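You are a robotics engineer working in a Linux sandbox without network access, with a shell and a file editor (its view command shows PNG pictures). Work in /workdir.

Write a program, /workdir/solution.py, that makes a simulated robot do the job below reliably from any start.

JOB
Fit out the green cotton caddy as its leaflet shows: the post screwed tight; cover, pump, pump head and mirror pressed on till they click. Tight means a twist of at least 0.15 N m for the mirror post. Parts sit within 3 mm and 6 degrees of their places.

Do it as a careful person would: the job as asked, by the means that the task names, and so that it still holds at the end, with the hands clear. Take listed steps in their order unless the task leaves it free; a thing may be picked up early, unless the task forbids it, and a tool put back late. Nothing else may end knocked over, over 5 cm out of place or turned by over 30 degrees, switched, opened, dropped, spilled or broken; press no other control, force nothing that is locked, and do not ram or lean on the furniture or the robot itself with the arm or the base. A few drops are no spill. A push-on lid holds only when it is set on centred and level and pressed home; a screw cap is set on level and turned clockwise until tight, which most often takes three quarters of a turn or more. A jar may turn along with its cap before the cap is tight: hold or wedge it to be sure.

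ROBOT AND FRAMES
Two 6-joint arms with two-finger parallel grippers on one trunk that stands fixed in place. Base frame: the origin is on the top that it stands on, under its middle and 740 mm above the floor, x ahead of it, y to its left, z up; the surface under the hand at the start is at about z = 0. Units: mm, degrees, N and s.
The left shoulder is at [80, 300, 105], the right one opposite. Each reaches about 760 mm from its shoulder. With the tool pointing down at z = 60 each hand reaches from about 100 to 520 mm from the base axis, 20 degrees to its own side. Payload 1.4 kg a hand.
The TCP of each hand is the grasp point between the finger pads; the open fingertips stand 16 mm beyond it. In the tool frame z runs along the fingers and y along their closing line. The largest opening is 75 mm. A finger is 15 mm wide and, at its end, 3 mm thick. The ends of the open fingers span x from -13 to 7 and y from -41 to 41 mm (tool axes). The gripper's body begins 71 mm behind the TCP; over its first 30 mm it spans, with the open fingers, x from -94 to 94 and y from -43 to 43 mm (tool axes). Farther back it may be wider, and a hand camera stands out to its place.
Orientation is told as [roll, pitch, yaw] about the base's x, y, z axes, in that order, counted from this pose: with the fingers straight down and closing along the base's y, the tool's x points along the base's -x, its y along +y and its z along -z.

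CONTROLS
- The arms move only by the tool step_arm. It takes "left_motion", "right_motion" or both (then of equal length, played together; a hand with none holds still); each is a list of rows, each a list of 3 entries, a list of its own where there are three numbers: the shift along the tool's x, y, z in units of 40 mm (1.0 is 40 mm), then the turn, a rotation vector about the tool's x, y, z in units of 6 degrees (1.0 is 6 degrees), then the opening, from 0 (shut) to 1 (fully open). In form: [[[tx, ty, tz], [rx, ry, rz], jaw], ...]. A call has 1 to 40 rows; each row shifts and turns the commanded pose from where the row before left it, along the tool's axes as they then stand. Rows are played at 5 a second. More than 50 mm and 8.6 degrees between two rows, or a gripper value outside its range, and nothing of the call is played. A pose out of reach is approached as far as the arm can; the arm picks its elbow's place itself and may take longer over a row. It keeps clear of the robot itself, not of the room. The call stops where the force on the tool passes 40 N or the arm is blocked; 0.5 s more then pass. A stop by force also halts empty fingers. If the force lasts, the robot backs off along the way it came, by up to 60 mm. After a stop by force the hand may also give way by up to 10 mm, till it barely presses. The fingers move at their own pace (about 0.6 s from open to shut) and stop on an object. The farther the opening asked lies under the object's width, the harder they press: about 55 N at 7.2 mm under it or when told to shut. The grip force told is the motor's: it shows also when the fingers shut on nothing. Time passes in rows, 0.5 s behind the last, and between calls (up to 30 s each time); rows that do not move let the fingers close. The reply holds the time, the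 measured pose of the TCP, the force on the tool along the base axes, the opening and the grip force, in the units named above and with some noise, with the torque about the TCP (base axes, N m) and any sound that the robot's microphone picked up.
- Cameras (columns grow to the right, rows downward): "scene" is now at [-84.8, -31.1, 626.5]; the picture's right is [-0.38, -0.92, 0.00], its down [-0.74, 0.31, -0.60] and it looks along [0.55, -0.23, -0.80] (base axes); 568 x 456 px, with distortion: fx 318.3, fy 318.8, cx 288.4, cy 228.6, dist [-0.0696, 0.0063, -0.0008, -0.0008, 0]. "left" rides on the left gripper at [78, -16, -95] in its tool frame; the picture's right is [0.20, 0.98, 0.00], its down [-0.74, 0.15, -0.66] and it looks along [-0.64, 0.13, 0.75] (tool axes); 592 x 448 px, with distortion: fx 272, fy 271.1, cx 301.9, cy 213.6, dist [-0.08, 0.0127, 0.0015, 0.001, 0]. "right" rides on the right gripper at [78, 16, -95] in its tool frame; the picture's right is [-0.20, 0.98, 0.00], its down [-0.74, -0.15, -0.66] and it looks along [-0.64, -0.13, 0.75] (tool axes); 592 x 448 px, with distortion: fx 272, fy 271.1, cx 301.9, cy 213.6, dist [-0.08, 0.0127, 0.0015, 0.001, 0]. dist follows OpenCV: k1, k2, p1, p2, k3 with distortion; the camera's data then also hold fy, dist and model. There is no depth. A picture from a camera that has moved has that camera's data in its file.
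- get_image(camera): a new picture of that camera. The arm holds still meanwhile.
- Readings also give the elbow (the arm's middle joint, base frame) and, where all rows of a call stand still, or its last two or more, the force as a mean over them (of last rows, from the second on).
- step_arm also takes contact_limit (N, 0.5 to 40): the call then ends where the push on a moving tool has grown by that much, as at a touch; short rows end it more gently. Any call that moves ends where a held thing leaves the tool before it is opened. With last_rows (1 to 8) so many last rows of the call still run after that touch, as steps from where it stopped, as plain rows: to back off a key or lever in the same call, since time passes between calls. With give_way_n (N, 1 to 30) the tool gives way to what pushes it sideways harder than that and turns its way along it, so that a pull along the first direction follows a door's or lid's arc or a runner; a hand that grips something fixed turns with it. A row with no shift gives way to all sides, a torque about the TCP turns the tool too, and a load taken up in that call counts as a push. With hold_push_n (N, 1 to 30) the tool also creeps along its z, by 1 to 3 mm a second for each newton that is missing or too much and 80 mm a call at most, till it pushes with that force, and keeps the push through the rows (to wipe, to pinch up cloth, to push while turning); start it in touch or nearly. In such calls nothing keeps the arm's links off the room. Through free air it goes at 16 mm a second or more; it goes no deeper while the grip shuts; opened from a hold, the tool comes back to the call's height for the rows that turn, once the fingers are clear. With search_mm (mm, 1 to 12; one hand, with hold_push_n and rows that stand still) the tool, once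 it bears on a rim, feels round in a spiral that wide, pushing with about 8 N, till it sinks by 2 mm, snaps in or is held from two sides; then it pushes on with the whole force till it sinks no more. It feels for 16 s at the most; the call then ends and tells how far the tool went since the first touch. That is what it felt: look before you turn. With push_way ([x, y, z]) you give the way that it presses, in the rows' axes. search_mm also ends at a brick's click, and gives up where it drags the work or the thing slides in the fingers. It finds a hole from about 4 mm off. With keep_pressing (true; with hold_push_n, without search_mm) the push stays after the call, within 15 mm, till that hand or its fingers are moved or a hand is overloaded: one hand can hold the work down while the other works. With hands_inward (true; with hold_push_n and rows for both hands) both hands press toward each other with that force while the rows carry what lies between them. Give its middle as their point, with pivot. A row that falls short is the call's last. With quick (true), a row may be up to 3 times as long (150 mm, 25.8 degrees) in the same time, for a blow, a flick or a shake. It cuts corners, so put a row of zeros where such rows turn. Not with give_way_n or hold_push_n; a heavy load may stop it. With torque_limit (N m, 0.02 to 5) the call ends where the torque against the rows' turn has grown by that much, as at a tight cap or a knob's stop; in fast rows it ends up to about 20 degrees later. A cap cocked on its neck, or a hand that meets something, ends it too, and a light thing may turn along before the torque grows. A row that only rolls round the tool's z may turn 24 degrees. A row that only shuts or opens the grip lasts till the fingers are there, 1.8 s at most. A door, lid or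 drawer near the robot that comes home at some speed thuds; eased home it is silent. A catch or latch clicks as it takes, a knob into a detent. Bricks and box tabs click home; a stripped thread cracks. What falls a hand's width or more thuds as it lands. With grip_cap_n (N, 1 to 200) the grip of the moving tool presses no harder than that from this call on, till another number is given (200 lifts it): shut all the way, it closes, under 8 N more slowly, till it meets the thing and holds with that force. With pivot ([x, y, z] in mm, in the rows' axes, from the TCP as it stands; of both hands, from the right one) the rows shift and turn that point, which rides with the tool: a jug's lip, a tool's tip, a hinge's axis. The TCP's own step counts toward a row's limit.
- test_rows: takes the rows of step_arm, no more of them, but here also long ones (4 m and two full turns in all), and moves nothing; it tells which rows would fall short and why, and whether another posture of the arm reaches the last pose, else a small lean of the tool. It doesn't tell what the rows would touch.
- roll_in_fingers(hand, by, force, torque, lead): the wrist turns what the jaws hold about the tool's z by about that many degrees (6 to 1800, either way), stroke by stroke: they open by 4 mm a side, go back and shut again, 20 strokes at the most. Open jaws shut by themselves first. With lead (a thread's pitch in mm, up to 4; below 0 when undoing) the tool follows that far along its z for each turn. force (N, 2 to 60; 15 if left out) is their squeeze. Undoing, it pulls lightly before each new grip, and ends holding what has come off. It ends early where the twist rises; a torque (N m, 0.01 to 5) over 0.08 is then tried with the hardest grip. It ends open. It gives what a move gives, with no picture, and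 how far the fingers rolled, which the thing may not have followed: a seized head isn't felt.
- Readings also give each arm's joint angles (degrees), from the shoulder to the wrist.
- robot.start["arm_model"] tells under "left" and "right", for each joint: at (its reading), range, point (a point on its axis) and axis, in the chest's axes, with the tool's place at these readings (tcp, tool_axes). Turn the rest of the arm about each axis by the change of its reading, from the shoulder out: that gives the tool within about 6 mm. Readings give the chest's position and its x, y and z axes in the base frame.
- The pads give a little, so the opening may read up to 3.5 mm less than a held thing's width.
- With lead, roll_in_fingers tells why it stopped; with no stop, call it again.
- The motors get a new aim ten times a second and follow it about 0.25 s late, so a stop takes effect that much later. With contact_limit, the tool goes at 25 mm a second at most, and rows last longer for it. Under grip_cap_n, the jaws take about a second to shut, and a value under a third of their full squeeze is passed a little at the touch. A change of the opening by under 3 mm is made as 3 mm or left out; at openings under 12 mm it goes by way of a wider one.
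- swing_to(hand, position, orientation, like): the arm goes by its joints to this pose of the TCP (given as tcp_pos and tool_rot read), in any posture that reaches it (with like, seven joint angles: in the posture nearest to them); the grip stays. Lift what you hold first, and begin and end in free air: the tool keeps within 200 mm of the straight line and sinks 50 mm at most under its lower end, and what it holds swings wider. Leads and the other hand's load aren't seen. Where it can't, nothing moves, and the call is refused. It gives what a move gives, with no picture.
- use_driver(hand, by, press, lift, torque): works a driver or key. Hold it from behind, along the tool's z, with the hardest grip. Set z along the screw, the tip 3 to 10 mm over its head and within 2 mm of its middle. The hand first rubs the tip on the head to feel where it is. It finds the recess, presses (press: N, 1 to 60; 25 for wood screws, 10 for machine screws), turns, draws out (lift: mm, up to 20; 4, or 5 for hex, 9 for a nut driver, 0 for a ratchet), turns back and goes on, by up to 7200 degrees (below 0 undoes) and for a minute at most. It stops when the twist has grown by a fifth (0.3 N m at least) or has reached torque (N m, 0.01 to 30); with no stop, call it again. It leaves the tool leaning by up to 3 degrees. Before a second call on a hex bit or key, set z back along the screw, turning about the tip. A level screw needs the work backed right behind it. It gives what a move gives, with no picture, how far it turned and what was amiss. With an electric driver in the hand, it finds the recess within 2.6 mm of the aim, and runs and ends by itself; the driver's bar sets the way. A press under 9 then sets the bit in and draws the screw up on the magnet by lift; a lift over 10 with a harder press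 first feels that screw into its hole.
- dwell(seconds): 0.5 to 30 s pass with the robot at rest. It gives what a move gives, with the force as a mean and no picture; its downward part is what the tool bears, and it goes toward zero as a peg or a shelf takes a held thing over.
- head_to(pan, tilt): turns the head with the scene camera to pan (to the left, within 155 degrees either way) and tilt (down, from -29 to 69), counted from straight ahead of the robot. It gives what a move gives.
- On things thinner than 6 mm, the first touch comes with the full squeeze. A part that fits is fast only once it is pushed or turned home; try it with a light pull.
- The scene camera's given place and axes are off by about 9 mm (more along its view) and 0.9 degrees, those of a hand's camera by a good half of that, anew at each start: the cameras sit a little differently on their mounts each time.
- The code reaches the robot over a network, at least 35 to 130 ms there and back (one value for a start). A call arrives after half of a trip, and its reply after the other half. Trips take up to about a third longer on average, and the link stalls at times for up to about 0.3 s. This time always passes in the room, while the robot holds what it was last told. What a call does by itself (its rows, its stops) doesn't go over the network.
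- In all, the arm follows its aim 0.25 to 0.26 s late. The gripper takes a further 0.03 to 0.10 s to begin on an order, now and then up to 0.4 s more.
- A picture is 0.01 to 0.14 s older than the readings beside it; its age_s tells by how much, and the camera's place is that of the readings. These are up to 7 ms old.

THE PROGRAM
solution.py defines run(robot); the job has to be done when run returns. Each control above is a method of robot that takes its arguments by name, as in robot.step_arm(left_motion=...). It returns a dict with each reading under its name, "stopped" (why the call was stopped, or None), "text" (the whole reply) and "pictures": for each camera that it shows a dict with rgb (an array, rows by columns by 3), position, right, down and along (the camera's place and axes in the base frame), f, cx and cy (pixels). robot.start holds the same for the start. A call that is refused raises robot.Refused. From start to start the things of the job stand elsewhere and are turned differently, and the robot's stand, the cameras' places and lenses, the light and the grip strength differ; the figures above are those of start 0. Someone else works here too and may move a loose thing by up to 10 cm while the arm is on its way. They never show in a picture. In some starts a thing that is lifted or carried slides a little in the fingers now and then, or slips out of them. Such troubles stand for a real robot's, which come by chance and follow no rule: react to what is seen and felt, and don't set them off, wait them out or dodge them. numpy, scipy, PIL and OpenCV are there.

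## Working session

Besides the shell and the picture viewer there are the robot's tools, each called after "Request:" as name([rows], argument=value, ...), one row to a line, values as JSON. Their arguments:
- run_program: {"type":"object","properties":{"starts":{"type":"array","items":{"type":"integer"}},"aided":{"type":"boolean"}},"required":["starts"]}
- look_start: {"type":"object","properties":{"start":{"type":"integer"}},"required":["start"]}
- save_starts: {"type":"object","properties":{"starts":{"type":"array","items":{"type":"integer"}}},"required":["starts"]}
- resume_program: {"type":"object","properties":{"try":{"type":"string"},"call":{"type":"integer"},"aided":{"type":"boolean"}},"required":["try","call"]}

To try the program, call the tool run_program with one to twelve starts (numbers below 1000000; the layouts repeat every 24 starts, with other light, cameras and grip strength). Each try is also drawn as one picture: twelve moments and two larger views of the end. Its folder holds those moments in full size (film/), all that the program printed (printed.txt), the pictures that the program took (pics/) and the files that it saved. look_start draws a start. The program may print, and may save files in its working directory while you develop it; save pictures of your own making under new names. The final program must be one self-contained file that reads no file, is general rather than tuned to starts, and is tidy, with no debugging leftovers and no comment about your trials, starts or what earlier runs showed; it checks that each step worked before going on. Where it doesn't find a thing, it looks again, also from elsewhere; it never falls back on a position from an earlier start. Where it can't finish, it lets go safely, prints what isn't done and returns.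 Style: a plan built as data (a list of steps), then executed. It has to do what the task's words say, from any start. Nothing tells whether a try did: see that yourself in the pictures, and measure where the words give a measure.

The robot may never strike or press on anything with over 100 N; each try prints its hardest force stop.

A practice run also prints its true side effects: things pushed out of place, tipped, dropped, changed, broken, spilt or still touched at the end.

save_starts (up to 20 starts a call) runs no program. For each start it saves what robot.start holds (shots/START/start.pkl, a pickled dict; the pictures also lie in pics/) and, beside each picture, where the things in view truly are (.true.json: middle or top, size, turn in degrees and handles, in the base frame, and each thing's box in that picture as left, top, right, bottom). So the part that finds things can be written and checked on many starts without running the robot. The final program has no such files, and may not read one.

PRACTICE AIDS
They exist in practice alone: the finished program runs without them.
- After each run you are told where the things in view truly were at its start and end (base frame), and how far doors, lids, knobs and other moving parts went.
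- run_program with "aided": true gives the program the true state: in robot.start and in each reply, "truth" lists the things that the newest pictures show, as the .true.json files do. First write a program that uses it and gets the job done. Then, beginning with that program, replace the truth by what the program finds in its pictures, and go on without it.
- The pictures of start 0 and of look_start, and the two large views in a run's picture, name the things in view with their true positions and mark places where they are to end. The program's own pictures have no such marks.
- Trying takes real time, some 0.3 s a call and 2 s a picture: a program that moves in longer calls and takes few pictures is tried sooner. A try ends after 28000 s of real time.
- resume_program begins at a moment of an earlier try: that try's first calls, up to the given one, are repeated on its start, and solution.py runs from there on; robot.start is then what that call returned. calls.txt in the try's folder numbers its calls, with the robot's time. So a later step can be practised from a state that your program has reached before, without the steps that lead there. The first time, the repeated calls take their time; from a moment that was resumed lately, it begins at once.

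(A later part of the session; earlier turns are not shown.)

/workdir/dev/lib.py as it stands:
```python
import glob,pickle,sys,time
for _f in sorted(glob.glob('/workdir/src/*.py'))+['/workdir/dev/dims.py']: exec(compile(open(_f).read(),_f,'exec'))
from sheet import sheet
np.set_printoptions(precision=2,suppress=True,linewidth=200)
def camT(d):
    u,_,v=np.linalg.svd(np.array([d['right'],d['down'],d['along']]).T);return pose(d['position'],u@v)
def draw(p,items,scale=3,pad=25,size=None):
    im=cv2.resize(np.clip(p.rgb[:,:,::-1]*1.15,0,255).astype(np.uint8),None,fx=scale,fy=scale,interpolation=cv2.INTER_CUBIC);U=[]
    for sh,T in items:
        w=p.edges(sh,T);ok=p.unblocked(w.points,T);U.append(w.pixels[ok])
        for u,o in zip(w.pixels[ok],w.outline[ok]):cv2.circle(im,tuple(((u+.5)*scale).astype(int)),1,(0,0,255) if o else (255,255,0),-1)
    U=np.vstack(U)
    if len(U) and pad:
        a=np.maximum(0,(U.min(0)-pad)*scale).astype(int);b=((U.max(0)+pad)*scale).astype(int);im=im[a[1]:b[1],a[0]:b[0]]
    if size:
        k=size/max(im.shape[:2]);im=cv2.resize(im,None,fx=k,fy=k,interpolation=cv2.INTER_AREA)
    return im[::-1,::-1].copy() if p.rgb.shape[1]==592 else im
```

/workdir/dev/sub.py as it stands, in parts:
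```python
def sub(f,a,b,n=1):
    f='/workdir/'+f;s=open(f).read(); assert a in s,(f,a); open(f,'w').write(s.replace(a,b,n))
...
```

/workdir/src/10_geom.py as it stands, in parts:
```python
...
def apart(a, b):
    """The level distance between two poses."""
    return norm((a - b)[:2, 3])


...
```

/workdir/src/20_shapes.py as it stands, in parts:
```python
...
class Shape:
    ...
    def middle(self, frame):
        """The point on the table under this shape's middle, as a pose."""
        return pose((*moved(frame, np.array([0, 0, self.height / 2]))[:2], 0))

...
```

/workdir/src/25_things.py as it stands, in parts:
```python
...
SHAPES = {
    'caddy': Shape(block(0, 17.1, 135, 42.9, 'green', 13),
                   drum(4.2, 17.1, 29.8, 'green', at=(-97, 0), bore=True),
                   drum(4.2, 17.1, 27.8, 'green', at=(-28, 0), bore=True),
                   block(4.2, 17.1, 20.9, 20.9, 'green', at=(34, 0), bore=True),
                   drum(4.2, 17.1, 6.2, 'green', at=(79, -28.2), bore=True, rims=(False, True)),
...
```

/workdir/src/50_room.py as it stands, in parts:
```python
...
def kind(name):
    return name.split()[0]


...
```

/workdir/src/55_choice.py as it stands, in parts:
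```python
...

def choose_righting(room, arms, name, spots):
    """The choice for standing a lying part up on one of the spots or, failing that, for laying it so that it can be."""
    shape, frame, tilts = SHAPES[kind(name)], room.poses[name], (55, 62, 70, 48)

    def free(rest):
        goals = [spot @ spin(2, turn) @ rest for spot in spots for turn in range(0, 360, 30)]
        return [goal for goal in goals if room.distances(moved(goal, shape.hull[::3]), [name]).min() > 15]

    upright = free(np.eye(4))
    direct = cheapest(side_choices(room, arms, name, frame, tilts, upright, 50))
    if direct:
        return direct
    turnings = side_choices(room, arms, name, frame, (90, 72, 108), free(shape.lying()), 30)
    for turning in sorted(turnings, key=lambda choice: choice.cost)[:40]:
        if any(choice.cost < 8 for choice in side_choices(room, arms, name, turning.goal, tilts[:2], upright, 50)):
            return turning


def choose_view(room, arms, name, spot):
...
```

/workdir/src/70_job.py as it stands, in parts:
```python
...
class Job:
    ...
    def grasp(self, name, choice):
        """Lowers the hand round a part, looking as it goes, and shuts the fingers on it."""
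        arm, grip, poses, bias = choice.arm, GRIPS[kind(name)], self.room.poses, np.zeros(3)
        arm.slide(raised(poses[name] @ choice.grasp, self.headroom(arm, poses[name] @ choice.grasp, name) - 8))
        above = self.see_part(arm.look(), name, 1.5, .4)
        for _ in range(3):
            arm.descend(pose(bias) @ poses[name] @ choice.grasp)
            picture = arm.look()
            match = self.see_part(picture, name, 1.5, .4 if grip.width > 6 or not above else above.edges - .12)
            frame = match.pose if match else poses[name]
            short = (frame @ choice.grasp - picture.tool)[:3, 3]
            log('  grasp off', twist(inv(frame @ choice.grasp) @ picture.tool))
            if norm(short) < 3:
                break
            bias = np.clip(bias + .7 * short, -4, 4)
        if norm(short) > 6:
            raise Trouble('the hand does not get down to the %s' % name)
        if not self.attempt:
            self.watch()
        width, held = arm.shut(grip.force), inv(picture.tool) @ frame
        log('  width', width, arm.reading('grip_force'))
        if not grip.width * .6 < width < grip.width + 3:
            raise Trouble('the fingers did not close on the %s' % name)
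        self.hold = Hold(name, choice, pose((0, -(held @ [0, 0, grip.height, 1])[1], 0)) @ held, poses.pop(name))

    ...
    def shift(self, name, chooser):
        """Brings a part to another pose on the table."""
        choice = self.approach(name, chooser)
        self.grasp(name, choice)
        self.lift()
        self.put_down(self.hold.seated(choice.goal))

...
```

```bash
cd /workdir; sed -n '/^\[322 /,/^\[336 /p' runs/043_start82/out.txt | cut -c1-220 | head -40; grep -n "^32[2-9] \|^33[0-5] " runs/043_start82/calls.txt | cut -c1-200; cat dev/show.py | head -60; ls runs/043_start82 runs/043_start82/film
```

```text
[322 792] STEP bottle left tilt 55 cost 5.9 goal [475.3 181.2   0. ] 0
[327 802]   part bundle [ 1.5  3.7 -0.5  0.   0.   0. ] [0.46, 0.49, 0.04, 190.0, 1.0]
[327 802]   part bottle [ 0.9  1.3 -0.6 -0.9 -0.   0. ] [0.63, 0.68, 0.13, 128.0, 1.0]
[329 804]   part bottle [ 1.1 -0.1  0.1  0.2  0.  -0. ] [0.59, 0.66, 0.16, 137.0, 1.0]
[331 806]   part bottle [ 2.2  0.2 -0.  -0.2 -0.   0. ] [0.54, 0.6, 0.1, 161.0, 1.0]
[331 806]   grasp off [ 6.5 -0.4 -9.   0.2 -0.   0.6]
[333 808]   part bottle [ 2.1  0.1 -0.  -0.2 -0.   0. ] [0.47, 0.58, 0.1, 164.0, 1.0]
[333 808]   grasp off [ 6.2 -1.  -9.   0.2  0.3  0.4]
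[335 810]   part bottle [ 2.2  0.4 -0.3  0.1  0.  -0. ] [0.49, 0.57, 0.1, 164.0, 1.0]
[335 810]   grasp off [ 6.  -1.3 -9.4  0.7  0.3 -0.2]
[335 810] TROUBLE the hand does not get down to the bottle
[341 824] SURVEY missing [] cadd 0 leaf -1 rack -1 pump 4 brus 4 spat 4 mirr 4 dish 1 post 47 pot 1 bott 33 tube 1 pads 3 pads 4 bund 2 cove 4 head 2 lid 2 cup -1
[341 824]   TRUE bottle [([478.0, 178.0, 20.0], 90)] seen (array([472. , 175.9]), 90)
[345 849]   FALLEN [472.7 141.8  19.6] 90 [(2.23, array([475., 144.,  20.]), 90), (2.22, array([474., 144.,  20.]), 90)]
[345 849] STEP bottle left tilt 55 cost 5.9 goal [475.3 181.2   0. ] 0
[355 882]   part bundle [ 1.8  3.7 -0.5  0.   0.   0. ] [0.46, 0.5, 0.03, 190.0, 1.0]
[355 882]   part bottle [ 1.  -1.7  2.  -0.1 -0.  -0. ] [0.62, 0.7, 0.11, 128.0, 1.0]
[357 883]   part bottle [ 1.3  0.1  0.3 -0.1 -0.  -0. ] [0.62, 0.66, 0.16, 135.0, 1.0]
[359 886]   part bottle [ 2.1  0.1 -0.4 -0.4 -0.  -0. ] [0.54, 0.58, 0.1, 163.0, 1.0]
[359 886]   grasp off [ 5.5 -0.7 -9.1  0.1 -0.2  0.4]
[361 887]   part bottle [ 2.1  0.1 -0.3  0.1  0.   0. ] [0.53, 0.57, 0.11, 164.0, 1.0]
[361 887]   grasp off [ 5.5 -1.1 -9.1  0.3 -0.   0.2]
[363 889]   part bottle [ 2.2  0.6 -1.2  0.3  0.   0. ] [0.57, 0.57, 0.1, 164.0, 1.0]
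[363 889]   grasp off [ 5.6 -1.6 -9.3  0.5 -0.  -0.1]
[363 889] TROUBLE the hand does not get down to the bottle
[369 904] SURVEY missing [] cadd 0 leaf -1 rack -1 pump 4 brus 4 spat 4 mirr 4 dish 1 post 47 pot 1 bott 34 tube 1 pads 3 pads 4 bund 2 cove 4 head 2 lid 2 cup -1
[369 904]   TRUE bottle [([478.0, 178.0, 20.0], 90)] seen (array([471.3, 175.6]), 90)
[373 934]   FALLEN [472.5 141.5  19.6] 90 [(2.21, array([474., 144.,  20.]), 90), (2.2, array([474., 144.,  20.]), 90)]
[373 934] STEP bottle left tilt 55 cost 5.9 goal [475.3 181.2   0. ] 0
[383 967]   part bundle [ 1.6  3.6 -0.4  0.   0.   0. ] [0.44, 0.49, 0.04, 190.0, 1.0]
[383 967]   part bottle [ 0.9 -2.2  2.  -0.2 -0.  -0. ] [0.56, 0.7, 0.13, 138.0, 1.0]
[385 969]   part bottle [ 1.2 -0.   0.1  0.1  0.   0. ] [0.55, 0.63, 0.18, 161.0, 1.0]
[387 972]   part bottle [ 2.   0.2 -0.4 -1.  -0.  -0. ] [0.46, 0.57, 0.1, 186.0, 1.0]
[387 972]   grasp off [ 5.3 -0.5 -9.6 -0.3 -0.2  0.8]
[389 973]   part bottle [ 1.6  1.1 -1.9  1.   0.   0. ] [0.46, 0.54, 0.1, 209.0, 1.0]
[389 973]   grasp off [  4.1  -3.3 -10.    1.5  -0.2  -1. ]
[391 975]   part bottle [2.1 0.3 0.1 0.  0.  0. ] [0.47, 0.57, 0.1, 183.0, 1.0]
[391 975]   grasp off [  5.7  -1.7 -10.4   1.3  -0.1   0. ]
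[391 975] TROUBLE the hand does not get down to the bottle
[397 989] SURVEY missing [] cadd 0 leaf -1 rack -1 pump 4 brus 4 spat 4 mirr 4 dish 1 post 47 pot 1 bott 33 tube 1 pads 3 pads 4 bund 2 cove 4 head 2 lid 2 cup -1
322:322 542.4 s step_arm
323:323 543.9 s step_arm
324:324 544.0 s get_image
325:325 545.1 s get_image
326:326 546.6 s step_arm
327:327 546.7 s get_image
328:328 548.9 s step_arm
329:329 549.0 s get_image
330:330 549.4 s get_image
331:331 552.3 s step_arm
332:332 553.6 s step_arm
333:333 554.6 s step_arm
334:334 554.7 s get_image
335:335 559.4 s step_arm
# show.py run call[:name] ... : the fits of those calls drawn on their pictures
from lib import *
def load(run): return pickle.load(open(f'/workdir/runs/{run}/log.pkl','rb'))
def pic(L,d):
    P=L['pics'][d['id']];p=Picture(dict(P['data'],rgb=cv2.imdecode(P['data']['rgb'],1)),d["camera"],d["gain"]);p.blockers=d['blockers'].astype(float);p.tool=d['tool'];p.truth=P['truth'];return p
def mosaic(ims,cols,out):
    h=max(i.shape[0] for i in ims);w=max(i.shape[1] for i in ims);M=np.zeros((h*((len(ims)+cols-1)//cols),w*cols,3),np.uint8)
    for k,i in enumerate(ims):M[k//cols*h:k//cols*h+i.shape[0],k%cols*w:k%cols*w+i.shape[1]]=i
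    cv2.imwrite('/workdir/v/'+out,M)
if __name__=='__main__':
    L=load(sys.argv[1]);ims=[];size=640 if len(sys.argv)<7 else 440
    for a in sys.argv[2:]:
        n,*nm=a.split(':');F={f['name']:f for f in L['fits'] if f['n']==int(n) and (not nm or f['name'] in nm)}
        if not F:
            P=next(p for p in L['pics'] if p['n']==int(n));im=cv2.imdecode(P['data']['rgb'],1)[:,:,::-1];im=im[::-1,::-1] if im.shape[1]==592 else im
            im=cv2.resize(im,None,fx=size/592,fy=size/592)
        else:
            f=list(F.values())[-1];p=pic(L,f['pics'][0])
            if len(F)>1:p.blockers=p.blockers[:10]
            im=draw(p,[(SHAPES[k],g['match'][0]) for k,g in F.items()],3,25 if nm else 0,size)
        im=np.ascontiguousarray(im);cv2.putText(im,a,(4,14),0,.5,(0,255,255));ims.append(im)
    mosaic(ims,2 if len(ims)<5 else 3,'s.png')
runs/043_start82:
calls.txt
film
film.png
log.pkl
out.txt
pics
printed.txt
solution.py

runs/043_start82/film:
00_204s.png
01_240s.png
02_312s.png
03_341s.png
04_405s.png
05_481s.png
06_574s.png
07_685s.png
08_796s.png
09_951s.png
10_1158s.png
11_1257s.png
```

```bash
cd /workdir/dev; python show.py 043_start82 327 331 335 162
```

```text
(no output)
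```

View /workdir/v/s.png

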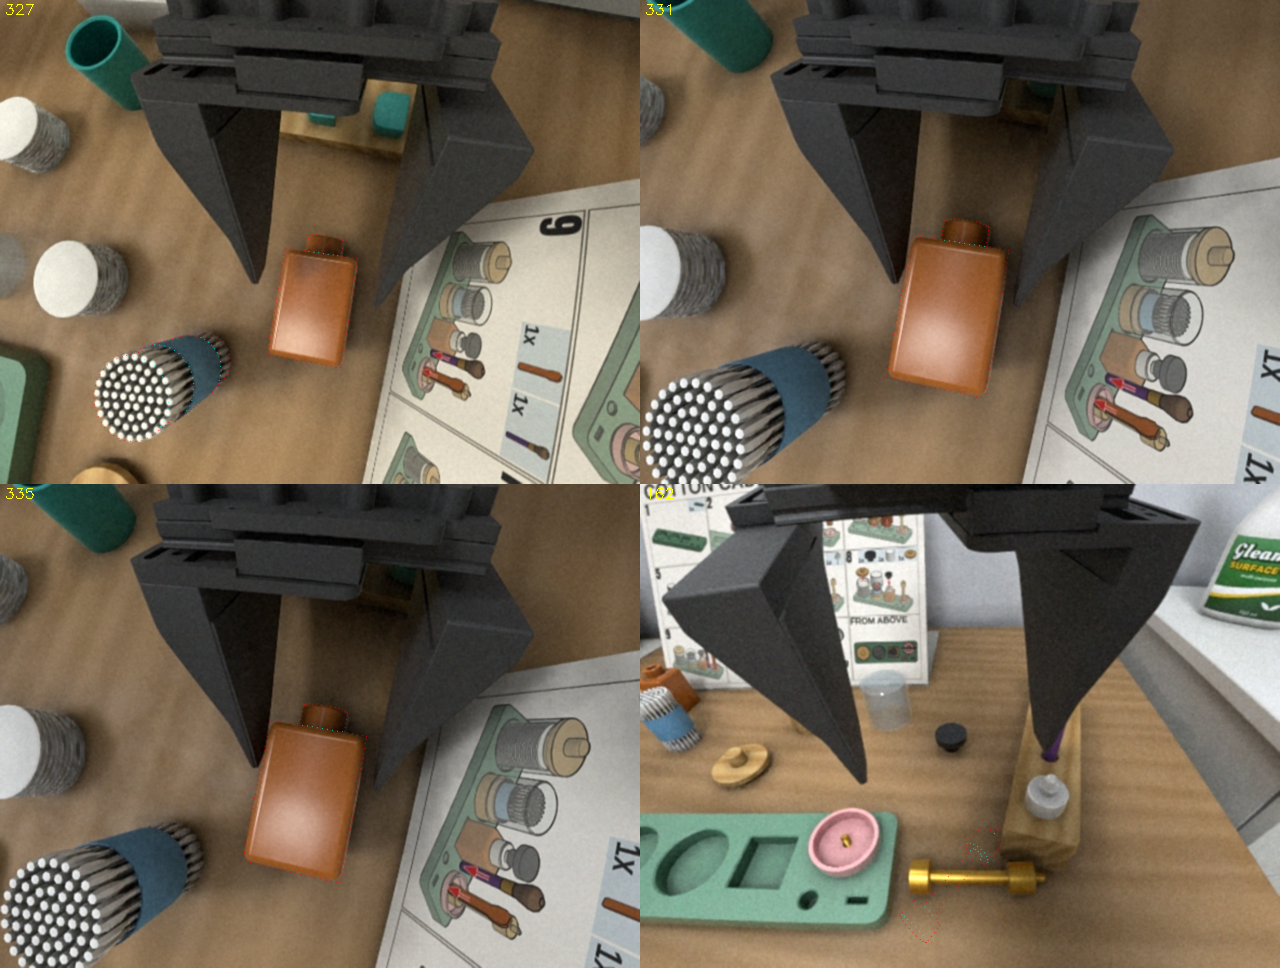

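```bash
cd /workdir; ls shots | head -50 | tr '\n' ' '; python - <<'E'
import cv2,glob,numpy as np
ims=[]
for s in (0,3,5,10,13,17):
    f=sorted(glob.glob(f'/workdir/shots/{s}/pics/*scene.png'))
    if f: ims.append(cv2.imread(f[0]))
M=np.vstack([np.hstack(ims[:3]),np.hstack(ims[3:6])]);cv2.imwrite('/workdir/v/a.png',M)
E
```

```text
0 1 10 11 12 13 14 15 16 17 18 19 2 3 4 5 6 7 8 9 
```

View /workdir/runs/043_start82/film/09_951s.png

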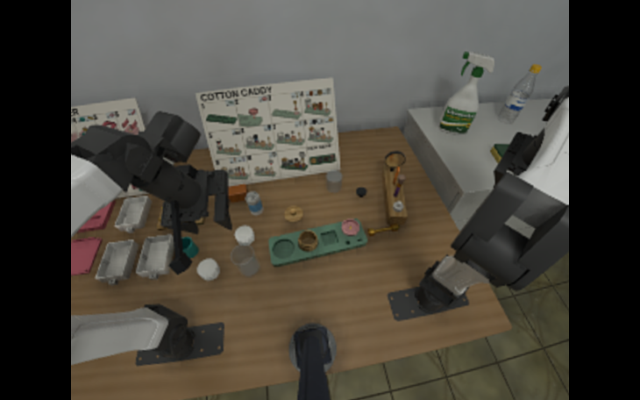

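View /workdir/v/a.png

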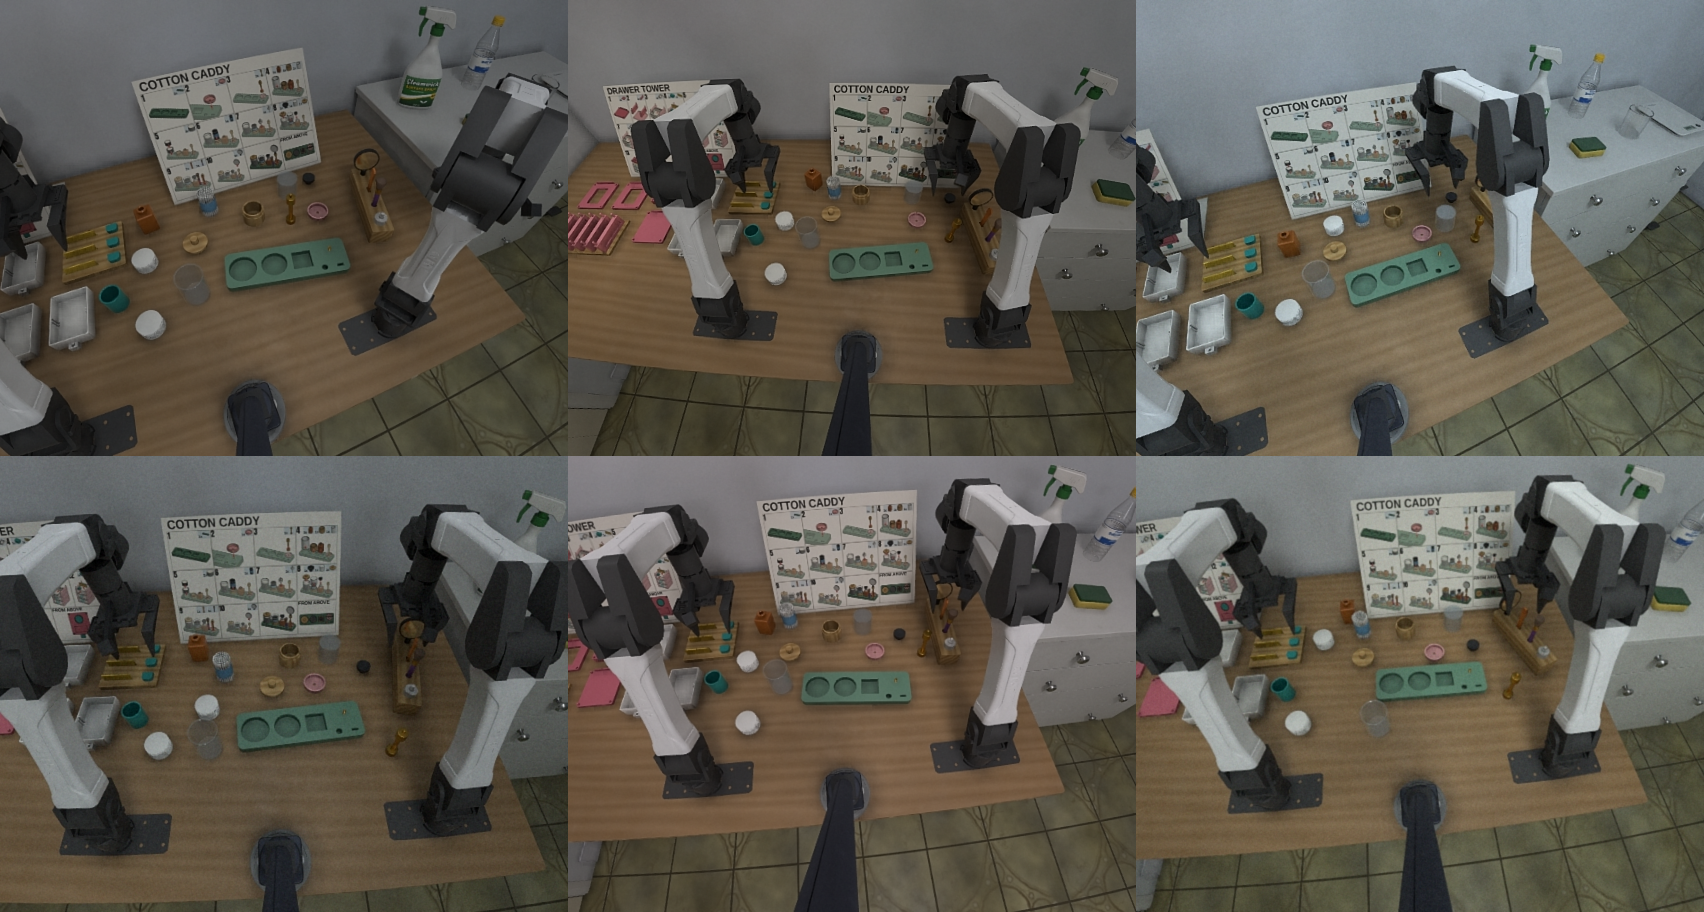

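```bash
cd /workdir; python - <<'E'
exec(open('/workdir/dev/sub.py').read())
sub('src/55_choice.py','''def choose_righting(room, arms, name, spots):
    """The choice for standing a lying part up on one of the spots or, failing that, for laying it so that it can be."""
    shape, frame, tilts = SHAPES[kind(name)], room.poses[name], (55, 62, 70, 48)
''','''def choose_righting(room, arms, name, spots, afresh):
    """The choice for standing a lying part up on one of the spots or, failing that, for laying it so that it can be.

    With afresh it is laid elsewhere first.
    """
    shape, frame, tilts = SHAPES[kind(name)], room.poses[name], (55, 62, 70, 48)
    spots = [spot for spot in spots if not afresh or apart(spot, shape.middle(frame)) > 60]
''')
sub('src/55_choice.py','''    if direct:
        return direct
''','''    if direct and not afresh:
        return direct
''')
sub('src/55_choice.py','''            return turning
''','''            return turning
    return direct
''')
sub('src/70_job.py','''        for _ in range(3):
            self.shift(name, lambda arms: choose_righting(self.room, arms, name, spots))
''','''        for afresh in (self.attempt > 1, False, False):
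            self.shift(name, lambda arms: choose_righting(self.room, arms, name, spots, afresh))
''')
E
echo "SEED=0;LAST=5;DROP=(0,1,2,3,4)" > /tmp/p.py; dev/build.sh dev/x8.py /tmp/p.py; python dev/resume.py 039_start82:0 039_start87:0 039_start88:0 039_start96:0 >/dev/null
```

```text
(no output)
```

Request:
resume_program(try="039_start87", call=89, aided=true)

```text
start 87: the program ran to its end; ended at 1228 s after 475 calls; force stops 0; side effects: none; picture: runs/044_start87/film.png
truly, at the start (base frame, mm): caddy base middle [263.0, -158.0, 16.0], turned -76.0 degrees; ring dish middle [389.0, -177.0, 7.0], turned -70.0 degrees; pad tube middle [192.0, 52.0, 39.0], turned -121.0 degrees; bud pot middle [471.0, -113.0, 20.0], turned -99.0 degrees; toner bottle middle [437.0, 106.0, 35.0], turned -103.0 degrees; cotton pad stack middle [188.0, 143.0, 15.0], turned -65.0 degrees; cotton pad stack middle [293.0, 132.0, 15.0], turned -85.0 degrees; cotton bud bundle middle [473.0, 32.0, 36.0], turned -86.0 degrees; tube lid middle [335.0, 37.0, 14.0], turned -99.0 degrees; face brush middle [264.0, -404.0, 78.0], turned -80.0 degrees; cream spatula middle [313.0, -395.0, 68.0], turned 10.0 degrees; mirror post middle [300.0, -327.0, 49.0], turned -90.0 degrees; bud cover middle [459.0, -253.0, 27.0], turned -90.0 degrees; pump head middle [455.0, -332.0, 11.0], turned -112.0 degrees; swivel mirror middle [369.0, -385.0, 84.0], turned -80.0 degrees; drawer divider middle [411.0, 276.0, 17.0], turned -90.0 degrees
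truly, at the end (base frame, mm): caddy base middle [263.0, -158.0, 16.0], turned -76.0 degrees; ring dish middle [298.0, -252.0, 26.0], turned -75.0 degrees; pad tube middle [239.0, -63.0, 44.0], turned -123.0 degrees; bud pot middle [255.0, -130.0, 25.0], turned -83.0 degrees; toner bottle middle [432.0, 73.0, 20.0], turned -6.0 degrees; cotton pad stack middle [188.0, 143.0, 15.0], turned -65.0 degrees; cotton pad stack middle [287.0, 132.0, 15.0], turned -81.0 degrees; cotton bud bundle middle [473.0, 32.0, 36.0], turned -86.0 degrees; tube lid middle [335.0, 37.0, 14.0], turned -99.0 degrees; face brush middle [264.0, -404.0, 78.0], turned -80.0 degrees; cream spatula middle [313.0, -395.0, 68.0], turned 10.0 degrees; mirror post middle [299.0, -251.0, 71.0], turned 12.0 degrees; toner pump middle [214.0, -412.0, 39.0], turned -80.0 degrees; bud cover middle [459.0, -253.0, 27.0], turned -90.0 degrees; pump head middle [455.0, -332.0, 11.0], turned -112.0 degrees; swivel mirror middle [369.0, -385.0, 84.0], turned -80.0 degrees
Trying again: dev drop.
Trying again: dev drop.
Trying again: dev drop.
Trying again: dev drop.
Trying again: the bottle is not where it was.
Trying again: no hand can bring the bottle to its place.
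Trying again: no hand can bring the bottle to its place.
Trying again: no hand can bring the bottle to its place.
Trying again: dev drop.
```

Request:
resume_program(try="039_start88", call=84, aided=true)

```text
start 88: the program ran to its end; ended at 1535 s after 923 calls; force stops 0; side effects: none; picture: runs/045_start88/film.png
truly, at the start (base frame, mm): caddy base middle [229.0, -49.0, 16.0], turned -111.0 degrees; ring dish middle [385.0, -65.0, 7.0], turned -88.0 degrees; pad tube middle [290.0, 140.0, 39.0], turned -90.0 degrees; bud pot middle [474.0, 0.0, 20.0], turned -101.0 degrees; toner bottle middle [460.0, 173.0, 35.0], turned -124.0 degrees; cotton pad stack middle [207.0, 172.0, 15.0], turned -68.0 degrees; cotton pad stack middle [374.0, 223.0, 15.0], turned -86.0 degrees; cotton bud bundle middle [486.0, 107.0, 36.0], turned -98.0 degrees; tube lid middle [378.0, 107.0, 14.0], turned -85.0 degrees; face brush middle [308.0, -335.0, 78.0], turned -83.0 degrees; cream spatula middle [358.0, -329.0, 68.0], turned 7.0 degrees; mirror post middle [394.0, -240.0, 49.0], turned -117.0 degrees; toner pump middle [258.0, -341.0, 39.0], turned -83.0 degrees; bud cover middle [415.0, -148.0, 27.0], turned -112.0 degrees; pump head middle [460.0, -233.0, 11.0], turned -121.0 degrees; swivel mirror middle [414.0, -322.0, 84.0], turned -83.0 degrees
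truly, at the end (base frame, mm): caddy base middle [229.0, -49.0, 16.0], turned -111.0 degrees; ring dish middle [204.0, -147.0, 26.0], turned -93.0 degrees; pad tube middle [299.0, 238.0, 29.0], turned 40.0 degrees; bud pot middle [238.0, -23.0, 25.0], turned -126.0 degrees; toner bottle middle [216.0, -81.0, 40.0], turned 159.0 degrees; cotton pad stack middle [198.0, 172.0, 15.0], turned -60.0 degrees; cotton pad stack middle [374.0, 223.0, 15.0], turned -86.0 degrees; cotton bud bundle middle [486.0, 107.0, 36.0], turned -98.0 degrees; tube lid middle [378.0, 110.0, 14.0], turned -84.0 degrees; face brush middle [308.0, -335.0, 78.0], turned -83.0 degrees; cream spatula middle [358.0, -329.0, 68.0], turned 7.0 degrees; mirror post middle [205.0, -147.0, 71.0], turned 14.0 degrees; toner pump middle [258.0, -341.0, 39.0], turned -83.0 degrees; bud cover middle [415.0, -148.0, 27.0], turned -112.0 degrees; pump head middle [460.0, -233.0, 11.0], turned -121.0 degrees; swivel mirror middle [414.0, -322.0, 84.0], turned -83.0 degrees
Trying again: the dish is not where it was.
Trying again: dev drop.
Trying again: dev drop.
Trying again: dev drop.
Trying again: dev drop.
Trying again: no hand can bring the bottle to its place.
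Trying again: dev drop.
Trying again: no hand can bring the tube to its place.
Trying again: no hand can bring the tube to its place.
Trying again: the fingers did not close on the tube.
Trying again: the fingers did not close on the tube.
```

```bash
cd /workdir; for r in runs/044* runs/045*; do echo $r; grep "DROPPED\|TRUE\|RESULT\|TROUBLE\|Error\|FALLEN" $r/out.txt | grep -v "dev drop" | cut -c1-170 | head -50; done
```

```text
runs/044_start87
[107 240] DROPPED dish 7 11 [ 340.5 -214.5   43. ]
[111 247]   TRUE dish [([336.0, -224.0, 18.0], 34)] seen (array([ 338. , -213.1]), 90)
[115 267]   FALLEN [ 344.2 -212.8   25.5] 90 [(2.08, array([ 335., -214.,   15.]), 36), (2.06, array([ 335., -214.,   15.]), 36)]
[147 309] RESULT ok dish
[166 334] DROPPED post 7 17 [ 388.3 -285.8   30.3]
[171 359]   TRUE post [([385.0, -297.0, 49.0], 0)] seen (array([ 419.6, -305.1]), 91)
[174 370]   FALLEN [ 378.3 -280.7   11.9] 91 [(2.03, array([ 389., -286.,    0.]), 0), (2.02, array([ 389., -286.,    0.]), 0)]
[177 376]   FALLEN [ 389.5 -285.5    0. ] 0 [(2.03, array([ 389., -286.,    0.]), 0), (2.02, array([ 389., -286.,    0.]), 0)]
[280 619] RESULT ok post
[301 651] DROPPED pot 3 20 [445.3 -94.2  26.2]
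[304 658]   TRUE pot [([428.0, -116.0, 20.0], 0)] seen (array([ 429.7, -105.1]), 0)
[308 687]   FALLEN [ 429.7 -105.1    0. ] 0 [(1.76, array([ 431., -104.,    0.]), 0), (1.75, array([ 431., -104.,    0.]), 0)]
[313 698]   FALLEN [444.8 -94.1   0. ] 0 [(1.87, array([ 432., -105.,    0.]), 0), (1.86, array([ 432., -105.,    0.]), 0)]
[340 736] RESULT ok pot
[361 772] DROPPED bottle 4 34 [434.4 106.9  56.4]
[364 778]   TRUE bottle [([347.0, 137.0, 20.0], 90)] seen (array([356.7, 143.5]), 90)
[368 803]   FALLEN [324.4 154.3  19.6] 90 [(1.97, array([380., 135.,  23.]), 92), (1.93, array([380., 131.,  21.]), 90)]
[373 813]   FALLEN [435.8 105.9   0. ] 0 [(1.97, array([380., 135.,  23.]), 92), (1.93, array([380., 131.,  21.]), 90)]
[421 890] TROUBLE the bottle is not where it was
[427 906]   TRUE bottle [([432.0, 73.0, 20.0], 90)] seen (array([434.7,  95.1]), 90)
[431 939]   FALLEN [430.6  61.2  19.6] 90 [(2.17, array([438., 117.,  20.]), 90), (2.15, array([438., 117.,  21.]), 89)]
[436 948]   FALLEN [439.  116.2   0. ] 0 [(2.17, array([438., 117.,  20.]), 90), (2.15, array([438., 117.,  21.]), 89)]
[436 948] TROUBLE no hand can bring the bottle to its place
[442 968]   TRUE bottle [([432.0, 73.0, 20.0], 90)] seen (array([434.4,  95.8]), 90)
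[446 999]   FALLEN [431.5  61.8  19.6] 90 [(2.17, array([438., 116.,  20.]), 89), (2.14, array([438., 116.,  20.]), 90)]
[446 999] TROUBLE no hand can bring the bottle to its place
[452 1018]   TRUE bottle [([432.0, 73.0, 20.0], 90)] seen (array([432.3,  89.3]), 90)
[456 1044]   FALLEN [446.4  58.1  19.6] 90 [(2.15, array([438., 117.,  21.]), 89), (2.11, array([439., 117.,  21.]), 88)]
[456 1044] TROUBLE no hand can bring the bottle to its place
[462 1063]   TRUE bottle [([432.0, 73.0, 20.0], 90)] seen (array([431.6,  89.4]), 90)
[466 1093]   FALLEN [445.9  58.4  19.6] 90 [(2.12, array([438., 116.,  21.]), 88), (2.09, array([438., 116.,  21.]), 88)]
[466 1093] TROUBLE no hand can bring the bottle to its place
[466 1093] RESULT FAILED bottle no hand can bring the bottle to its place
[491 1142] DROPPED tube 1 11 [198.2  54.   20. ]
[502 1159]   TRUE tube [([189.0, 51.0, 39.0], 0)] seen (array([193.1,  61.7]), 0)
[532 1219] RESULT ok tube
runs/045_start88
[89 220] TROUBLE the dish is not where it was
[93 230]   TRUE dish [([480.0, -69.0, 7.0], 0)] seen (array([473.6, -55.2]), 90)
[97 260]   FALLEN [467.4 -55.2  25.5] 90 [(2.37, array([482., -55.,   0.]), 0), (2.36, array([482., -55.,   0.]), 0)]
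[102 269]   FALLEN [388.5 -50.4   0. ] 0 [(2.37, array([482., -55.,   0.]), 0), (2.36, array([482., -55.,   0.]), 0)]
[121 303] DROPPED dish 5 28 [431.1 -52.4  20. ]
[127 317]   TRUE dish [([426.0, -68.0, 7.0], 0)] seen (array([418.6, -53.4]), 90)
[131 345]   FALLEN [412.4 -53.1  25.5] 90 [(2.37, array([429., -54.,   0.]), 0), (2.33, array([429., -54.,   0.]), 0)]
[163 400] RESULT ok dish
[182 426] DROPPED post 11 23 [ 310.3 -157.3   41.5]
[185 432]   TRUE post [([306.0, -173.0, 49.0], 0)] seen (array([ 308.7, -155.4]), 0)
[188 463]   FALLEN [ 308.7 -155.4    0. ] 0 [(2.01, array([ 309., -157.,    0.]), 0), (2.01, array([ 308., -157.,    0.]), 0)]
[291 702] RESULT ok post
[313 747] DROPPED pot 2 20 [457.1   2.2  14.3]
[317 755]   TRUE pot [([430.0, 8.0, 20.0], 0)] seen (array([433.6,  26.3]), 0)
[321 784]   FALLEN [433.6  26.3   0. ] 0 [(1.87, array([437.,  21.,   0.]), 0), (1.86, array([437.,  21.,   0.]), 0)]
[328 806]   FALLEN [458.    1.5   0. ] 0 [(1.87, array([437.,  21.,   0.]), 0), (1.86, array([437.,  21.,   0.]), 0)]
[357 866] RESULT ok pot
[378 899] DROPPED bottle 13 35 [390.  102.2  60.1]
[381 905]   TRUE bottle [([398.0, -20.0, 20.0], 90)] seen (array([404. ,  -5.6]), 90)
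[385 931]   FALLEN [397.   27.8  19.6] 90 [(2.05, array([394.,  25.,  21.]), 91), (2.05, array([394.,  25.,  21.]), 91)]
[392 951]   FALLEN [389.  100.2   0. ] 0 [(2.05, array([394.,  25.,  21.]), 91), (2.05, array([394.,  25.,  21.]), 91)]
[392 951] TROUBLE no hand can bring the bottle to its place
[398 987]   TRUE bottle [([398.0, -20.0, 20.0], 90)] seen (array([404. ,  -5.7]), 90)
[402 1017]   FALLEN [397.1  27.7  19.6] 90 [(2.08, array([394.,  26.,  21.]), 91), (2.07, array([394.,  26.,  21.]), 91)]
[490 1170] RESULT ok bottle
[509 1198] DROPPED tube 1 11 [296.6 155.9  30.5]
[513 1204]   TRUE tube [([299.0, 238.0, 29.0], 90)] seen (array([308.8, 253.8]), 90)
[516 1225]   FALLEN [283.9 283.6  28.6] 90 [(1.9, array([334., 223.,  29.]), 90), (1.89, array([334., 223.,  29.]), 90)]
[519 1232]   FALLEN [297.5 155.2   0. ] 0 [(1.9, array([334., 223.,  29.]), 90), (1.89, array([334., 223.,  29.]), 90)]
[519 1232] TROUBLE no hand can bring the tube to its place
[524 1248]   TRUE tube [([299.0, 238.0, 29.0], 90)] seen (array([306.7, 251.2]), 90)
[527 1268]   FALLEN [283.9 282.5  28.6] 90 [(1.9, array([334., 223.,  29.]), 90), (1.89, array([334., 223.,  29.]), 90)]
[527 1268] TROUBLE no hand can bring the tube to its place
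[532 1283]   TRUE tube [([299.0, 238.0, 29.0], 90)] seen (array([306.2, 391.8]), 90)
[535 1304]   FALLEN [267.5 392.5  28.6] 90 [(1.9, array([331., 404.,  54.]), 96), (1.86, array([337., 398.,  16.]), 33)]
[538 1312]   FALLEN [309.2 253.2   0. ] 0 [(1.9, array([331., 404.,  54.]), 96), (1.86, array([337., 398.,  16.]), 33)]
[553 1349] TROUBLE the fingers did not close on the tube
[559 1360]   TRUE tube [([299.0, 238.0, 29.0], 90)] seen (array([307.1, 511.4]), 90)
[562 1379]   FALLEN [344.2 522.6  28.6] 90 [(1.89, array([332., 515.,  46.]), 90), (1.88, array([334., 515.,  46.]), 90)]
[565 1387]   FALLEN [293.  405.2   0. ] 0 [(1.89, array([332., 515.,  46.]), 90), (1.88, array([334., 515.,  46.]), 90)]
[589 1440] TROUBLE the fingers did not close on the tube
[595 1451]   TRUE tube [([299.0, 238.0, 29.0], 90)] seen (array([453.5, 518.9]), 90)
[598 1471]   FALLEN [414.7 520.1  28.6] 90 [(1.76, array([437., 502.,  22.]), 49), (1.75, array([459., 530.,  15.]), 32)]
[601 1479]   FALLEN [293.  516.1   0. ] 0 [(1.83, array([334., 513.,  50.]), 93), (1.82, array([333., 513.,  50.]), 93)]
[623 1530] TROUBLE the fingers did not close on the tube
[623 1530] RESULT FAILED tube the fingers did not close on the tube
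```

```bash
cd /workdir; cat dev/snap.py | head -40; cat dev/hooks.py | head -90; sed -n '/^\[373 /,/^\[422 /p' runs/044_start87/out.txt | cut -c1-170 | grep -v "  part [a-z 0-9]* \[.*xx" | head -40
```

```text
from show import *
import types
class R:
    def test_rows(s,**k):return dict(text='')
def snap(run,k):
    L=load(run)
    class U(pickle.Unpickler):
        def find_class(s,m,n):
            return globals()[n] if n in('Choice','Hold','Grip','Step') else super().find_class(m,n)
    import io;st=U(io.BytesIO(L['snaps'][k])).load();room=Room();room.__dict__.update(st['room']);arms={}
    for s,d in st['arms'].items():
        A=arms[s]=Arm.__new__(Arm);A.__dict__.update(d);A.robot=R();A.reply={s+'_width':60}
    arms['left'].twin,arms['right'].twin=arms['right'],arms['left'];return L,room,arms,st
if __name__=='__main__':
  for a in sys.argv[1:]:
    run,part=a.split(':');k=[s.part for s in PLAN].index(part);st=PLAN[k];L,room,arms,S=snap(run,k)
    seat=pose(moved(room.poses[st.host],st.seat),(0,0,heading(room.poses['caddy'])))
    g=GRIPS[kind(part)];F=room.poses[part];print(a,F[:3,3],round(heading(F)),'seat',seat[:3,3],round(heading(seat)))
    for arm in arms.values():
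      for tilt in sorted(g.tilts):
        lift=RACK_TOP-F[2,3]+15 if F[2,3]>2 else 30
        o=[best_turn(room,arm,g,tilt,F,lift,SPARE,[part]),best_turn(room,arm,g,tilt,seat,st.rims[0]+14,7,[part])]
        if o[0][1] is not None or o[1][1] is not None:print(' ',arm.side,tilt,[(round(float(c),1),None if t is None else round(heading(t@DOWN))) for c,t in o])
    n1=L['snaps'].get(k+1) and snap(run,k+1)[3]['n'] or 1e9
    T=[c['rd']['text'] for c in L['calls'] if c['name']=='test_rows' and S['n']<=c['n']<n1]
    import collections,re;print(collections.Counter(re.sub(r'[\d.]+','N',t)[:170] for t in T).most_common(3))
# ---- development hooks
import pickle,time as _time,traceback
np.set_printoptions(precision=1,suppress=True,linewidth=220)
OUT=open('out.txt','w');LOG=dict(calls=[],fits=[],pics=[]);STATE=dict(truth={},t=0,n=0)
def log(*a): print('[%d %.0f]'%(STATE['n'],STATE['t']),*a,file=OUT,flush=True)
class Spy:
    def __init__(s,r):
        s.r=r;s.start=r.start;s.Refused=r.Refused;s.note(r.start)
    def note(s,rd):
        seen={}
        for t in rd.get('truth',[]) or []:
            seen.setdefault(t['name'],[]).append(t)
        for n,l in seen.items():
            old=STATE['truth'].get(n)
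            if old and len(old)==len(l)==1 and abs(np.array(old[0]['centre'])-l[0]['centre']).max()>1.5 and not STATE.get('quiet')==n:log('   TRUTH',n,old[0]['centre'],'->',l[0]['centre'],'yaw',l[0]['yaw'],'tilt',l[0]['tilt'])
            if not old or len(l)>=len(old):STATE['truth'][n]=l
        STATE['last']=rd.get('truth')
    def __getattr__(s,name):
        def f(**k):
            rd=getattr(s.r,name)(**k);STATE['t']=rd.get('t',STATE['t']);STATE['n']+=name!='test_rows'
            if name=='get_image':
                s.note(rd);d=rd['pictures'][k['camera']];d['id']=len(LOG['pics']);LOG['pics'].append(dict(data=dict(d,rgb=cv2.imencode('.png',d['rgb'])[1]),truth=rd.get('truth'),n=STATE['n']))
            else:
                LOG['calls'].append(dict(name=name,k=k,n=STATE['n'],rd={a:b for a,b in rd.items() if a not in('pictures','truth')}))
                extra=[l for l in rd['text'].split('\n') if not l.startswith(('t:','left_','right_','chest','head pan','truth')) and 'joints allow' not in l]
                if (extra or rd.get('stopped')) and name!='test_rows':log('   SAYS',name,rd.get('stopped'),' | '.join(extra)[:400])
            return rd
        return f
_match=Fit.match
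def _logged(self,*a,**k):
    m=_match(self,*a,**k);name=next((n for n,s in SHAPES.items() if s is self.shape),'hand');p=self.picture
    LOG['fits'].append(dict(name=name,n=STATE['n'],match=tuple(m),guess=self.about@self.local,about=self.about,basis=self.basis,pics=[dict(id=p.data.get('id'),camera=p.camera,gain=p.gain,blockers=p.blockers.astype(np.float32),tool=getattr(p,'tool',None))]))
    return m
Fit.match=_logged
def survey_errors(job):
    tp=true_poses(STATE['last'] or [])
    if 'caddy' not in dict(tp):return {n:T[:2,3].round().tolist() for n,T in job.room.poses.items()}
    E=job.room.poses['caddy']@inv(dict(tp)['caddy'])
    return ' '.join('%s %.0f'%(n[:4],min([apart(F,E@T) for k,T in tp if k==kind(n)],default=-1)) for n,F in job.room.poses.items())
import base64,zlib
def snapshot(job,k):
    st=dict(k=k,n=STATE['n'],job={a:b for a,b in job.__dict__.items() if a not in('robot','arms','room')},room=job.room.__dict__,
      arms={s:{a:b for a,b in A.__dict__.items() if a not in('robot','reply','twin')} for s,A in job.arms.items()},state={a:b for a,b in STATE.items()})
    LOG.setdefault('snaps',{})[k]=pickle.dumps(st);log('SNAP',k)
def restore(robot):
    if 'arm_model' in robot.start and robot.start.get('t',0)==0 or 'RESUME' not in globals():return None,0
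    snaps=[pickle.loads(s) for s in pickle.loads(zlib.decompress(base64.b64decode(RESUME)))]
    st=min(snaps,key=lambda s:abs(s['state']['t']-robot.start['t']));late=abs(st['state']['t']-robot.start['t'])>1.5
    job=Job.__new__(Job);job.__dict__.update(st['job']);job.robot=robot;job.room=Room();job.room.__dict__.update(st['room']);job.arms={}
    for s,d in st['arms'].items():
        A=job.arms[s]=Arm.__new__(Arm);A.__dict__.update(d);A.robot=robot;A.clicked=False;A.reply=robot.start
        if late or not hasattr(A,'doubt'):A.lose_aim();A.opening=max(0,float(A.reading('width')))
    job.arms['left'].twin,job.arms['right'].twin=job.arms['right'],job.arms['left'];job.__dict__.setdefault('view',None);job.__dict__.setdefault('fallen',[]);job.__dict__.setdefault('traces',dict(job.first_poses))
    STATE.update(st['state']);return job,st['k']
def run(robot):
    t0=_time.time()
    try: main(Spy(robot))
    except Exception: log(traceback.format_exc());print(traceback.format_exc()[-600:])
    finally: log('real s',round(_time.time()-t0));pickle.dump(LOG,open('log.pkl','wb'))
def count(to=None):
    STATE['count']=STATE.get('count',0)+1 if to is None else to;return STATE['count']
[373 813]   FALLEN [435.8 105.9   0. ] 0 [(1.97, array([380., 135.,  23.]), 92), (1.93, array([380., 131.,  21.]), 90)]
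[373 813] STEP bottle left tilt 90 cost 5.8 goal [470.8 128.6  19.6] 90
[378 826]   part pads 2 [-3.5 -1.   0.2  0.   0.   0. ] [0.92, 1.0, 0.0, 124.0, 1.0]
[378 826]   part lid [-0.5 -1.2 -0.4  0.   0.   0. ] [0.7, 0.9, 0.85, 163.0, 1.0]
[378 826]   part cup [ 2.  -0.2 -0.3  0.   0.   0. ] [0.22, 0.71, 0.09, 149.0, 1.0]
[378 826]   part bottle [ 0.5 -0.3 -2.  -0.7 -0.1 -0. ] [0.36, 0.82, 0.07, 188.0, 0.9]
[380 828]   part bottle [ 0.5 -0.6 -0.3 -0.2 -0.  -0. ] [0.34, 0.81, 0.07, 202.0, 0.91]
[382 831]   part bottle [ 0.4 -1.  -1.  -0.7 -0.1 -0. ] [0.32, 0.62, 0.11, 238.0, 0.89]
[382 831]   grasp off [ 0.1 -1.3 -1.4  0.2 -0.   0.1]
[384 834]   width 39.6 26.1
[386 835]   held [-1.4 -0.4 -0.5 -0.2 -4.2  1. ] [0.35, 0.61] wide [-1.4 -0.5 -0.6 -0.3 -4.7  1. ] 0.35 39.6
[390 841]   held [-1.6 -0.5 -0.7  0.  -4.1  1.1] [0.38, 0.72] wide [-1.4 -0.6 -0.7 -0.4 -5.   1.1] 0.39 39.6
[392 846]   down [-5.1 -0.4  1.7  0.1 -0.   0.1]
[395 850] STEP bottle left tilt 55 cost 7.5 goal [439.  116.2   0. ] 0
[400 856]   part bundle [ 0.8  0.2 -0.2  0.   0.   0. ] [0.59, 0.81, 0.0, 206.0, 1.0]
[400 856]   part bottle [ 0.6  4.7  0.7  2.3  0.  -0. ] [0.53, 0.87, 0.02, 234.0, 1.0]
[402 858]   part bottle [ 1.   0.5  0.1  0.   0.  -0. ] [0.49, 0.53, 0.05, 228.0, 0.92]
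[404 860]   part bottle [-0.4 -0.8  0.  -1.  -0.   0. ] [0.36, 0.51, 0.01, 269.0, 1.0]
[404 860]   grasp off [ 0.4 -0.4 -1.8 -0.1  0.3  0.2]
[406 863]   width 39.6 26.2
[408 864]   held [-2.1 -0.   0.4  0.1 -0.7 -0.3] [0.39, 0.52] wide [-2.9  0.4  2.7  1.6 -0.9 -0.1] 0.47 39.6
[411 873]   held [-1.4 -0.4 -0.5  0.4  0.   0. ] [0.49, 0.54] wide [-1.3 -0.5 -1.1  0.5  0.2 -0.1] 0.5 39.6
[413 877]   down [ 0.8  1.2 18.5  0.3 -0.4  0.4]
[416 881] STEP bottle left tilt 30 cost 4.9 goal [ 274.1 -180.4    5. ] 0
[421 890]   part bundle [-0.9 -0.4 -0.1  0.   0.   0. ] [0.45, 0.67, 0.01, 179.0, 1.0]
[421 890]   part bottle [11.5  1.4  0.   0.   0.   2.7] [0.11, 0.53, 0.45, 223.0, 1.0]
[421 890]   part bottle [ 26.5 -20.7   0.1   0.   -0.   28.4] [0.21, 0.86, 0.11, 225.0, 0.84]
[421 890] TROUBLE the bottle is not where it was
[427 906] SURVEY missing [] cadd 0 leaf -1 rack -1 pump 2 brus 1 spat 2 mirr 3 dish 2 post 1 pot 1 bott 23 tube 3 pads 2 pads 3 bund 2 cove 1 head 13 lid 2 cup -1
[427 906]   TRUE bottle [([432.0, 73.0, 20.0], 90)] seen (array([434.7,  95.1]), 90)
[431 939]   FALLEN [430.6  61.2  19.6] 90 [(2.17, array([438., 117.,  20.]), 90), (2.15, array([438., 117.,  21.]), 89)]
[436 948]   FALLEN [439.  116.2   0. ] 0 [(2.17, array([438., 117.,  20.]), 90), (2.15, array([438., 117.,  21.]), 89)]
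[436 948] TROUBLE no hand can bring the bottle to its place
[442 968] SURVEY missing [] cadd 0 leaf -1 rack -1 pump 2 brus 1 spat 2 mirr 3 dish 2 post 1 pot 1 bott 22 tube 3 pads 2 pads 3 bund 2 cove 1 head 13 lid 2 cup -1
[442 968]   TRUE bottle [([432.0, 73.0, 20.0], 90)] seen (array([434.4,  95.8]), 90)
[446 999]   FALLEN [431.5  61.8  19.6] 90 [(2.17, array([438., 116.,  20.]), 89), (2.14, array([438., 116.,  20.]), 90)]
[446 999] TROUBLE no hand can bring the bottle to its place
[452 1018] SURVEY missing [] cadd 0 leaf -1 rack -1 pump 2 brus 1 spat 2 mirr 3 dish 2 post 1 pot 1 bott 28 tube 3 pads 2 pads 3 bund 2 cove 1 head 13 lid 2 cup -1
[452 1018]   TRUE bottle [([432.0, 73.0, 20.0], 90)] seen (array([432.3,  89.3]), 90)
[456 1044]   FALLEN [446.4  58.1  19.6] 90 [(2.15, array([438., 117.,  21.]), 89), (2.11, array([439., 117.,  21.]), 88)]
```

```bash
cd /workdir/dev; python show.py 044_start87 368 378 400 408 421 431
```

```text
(no output)
```

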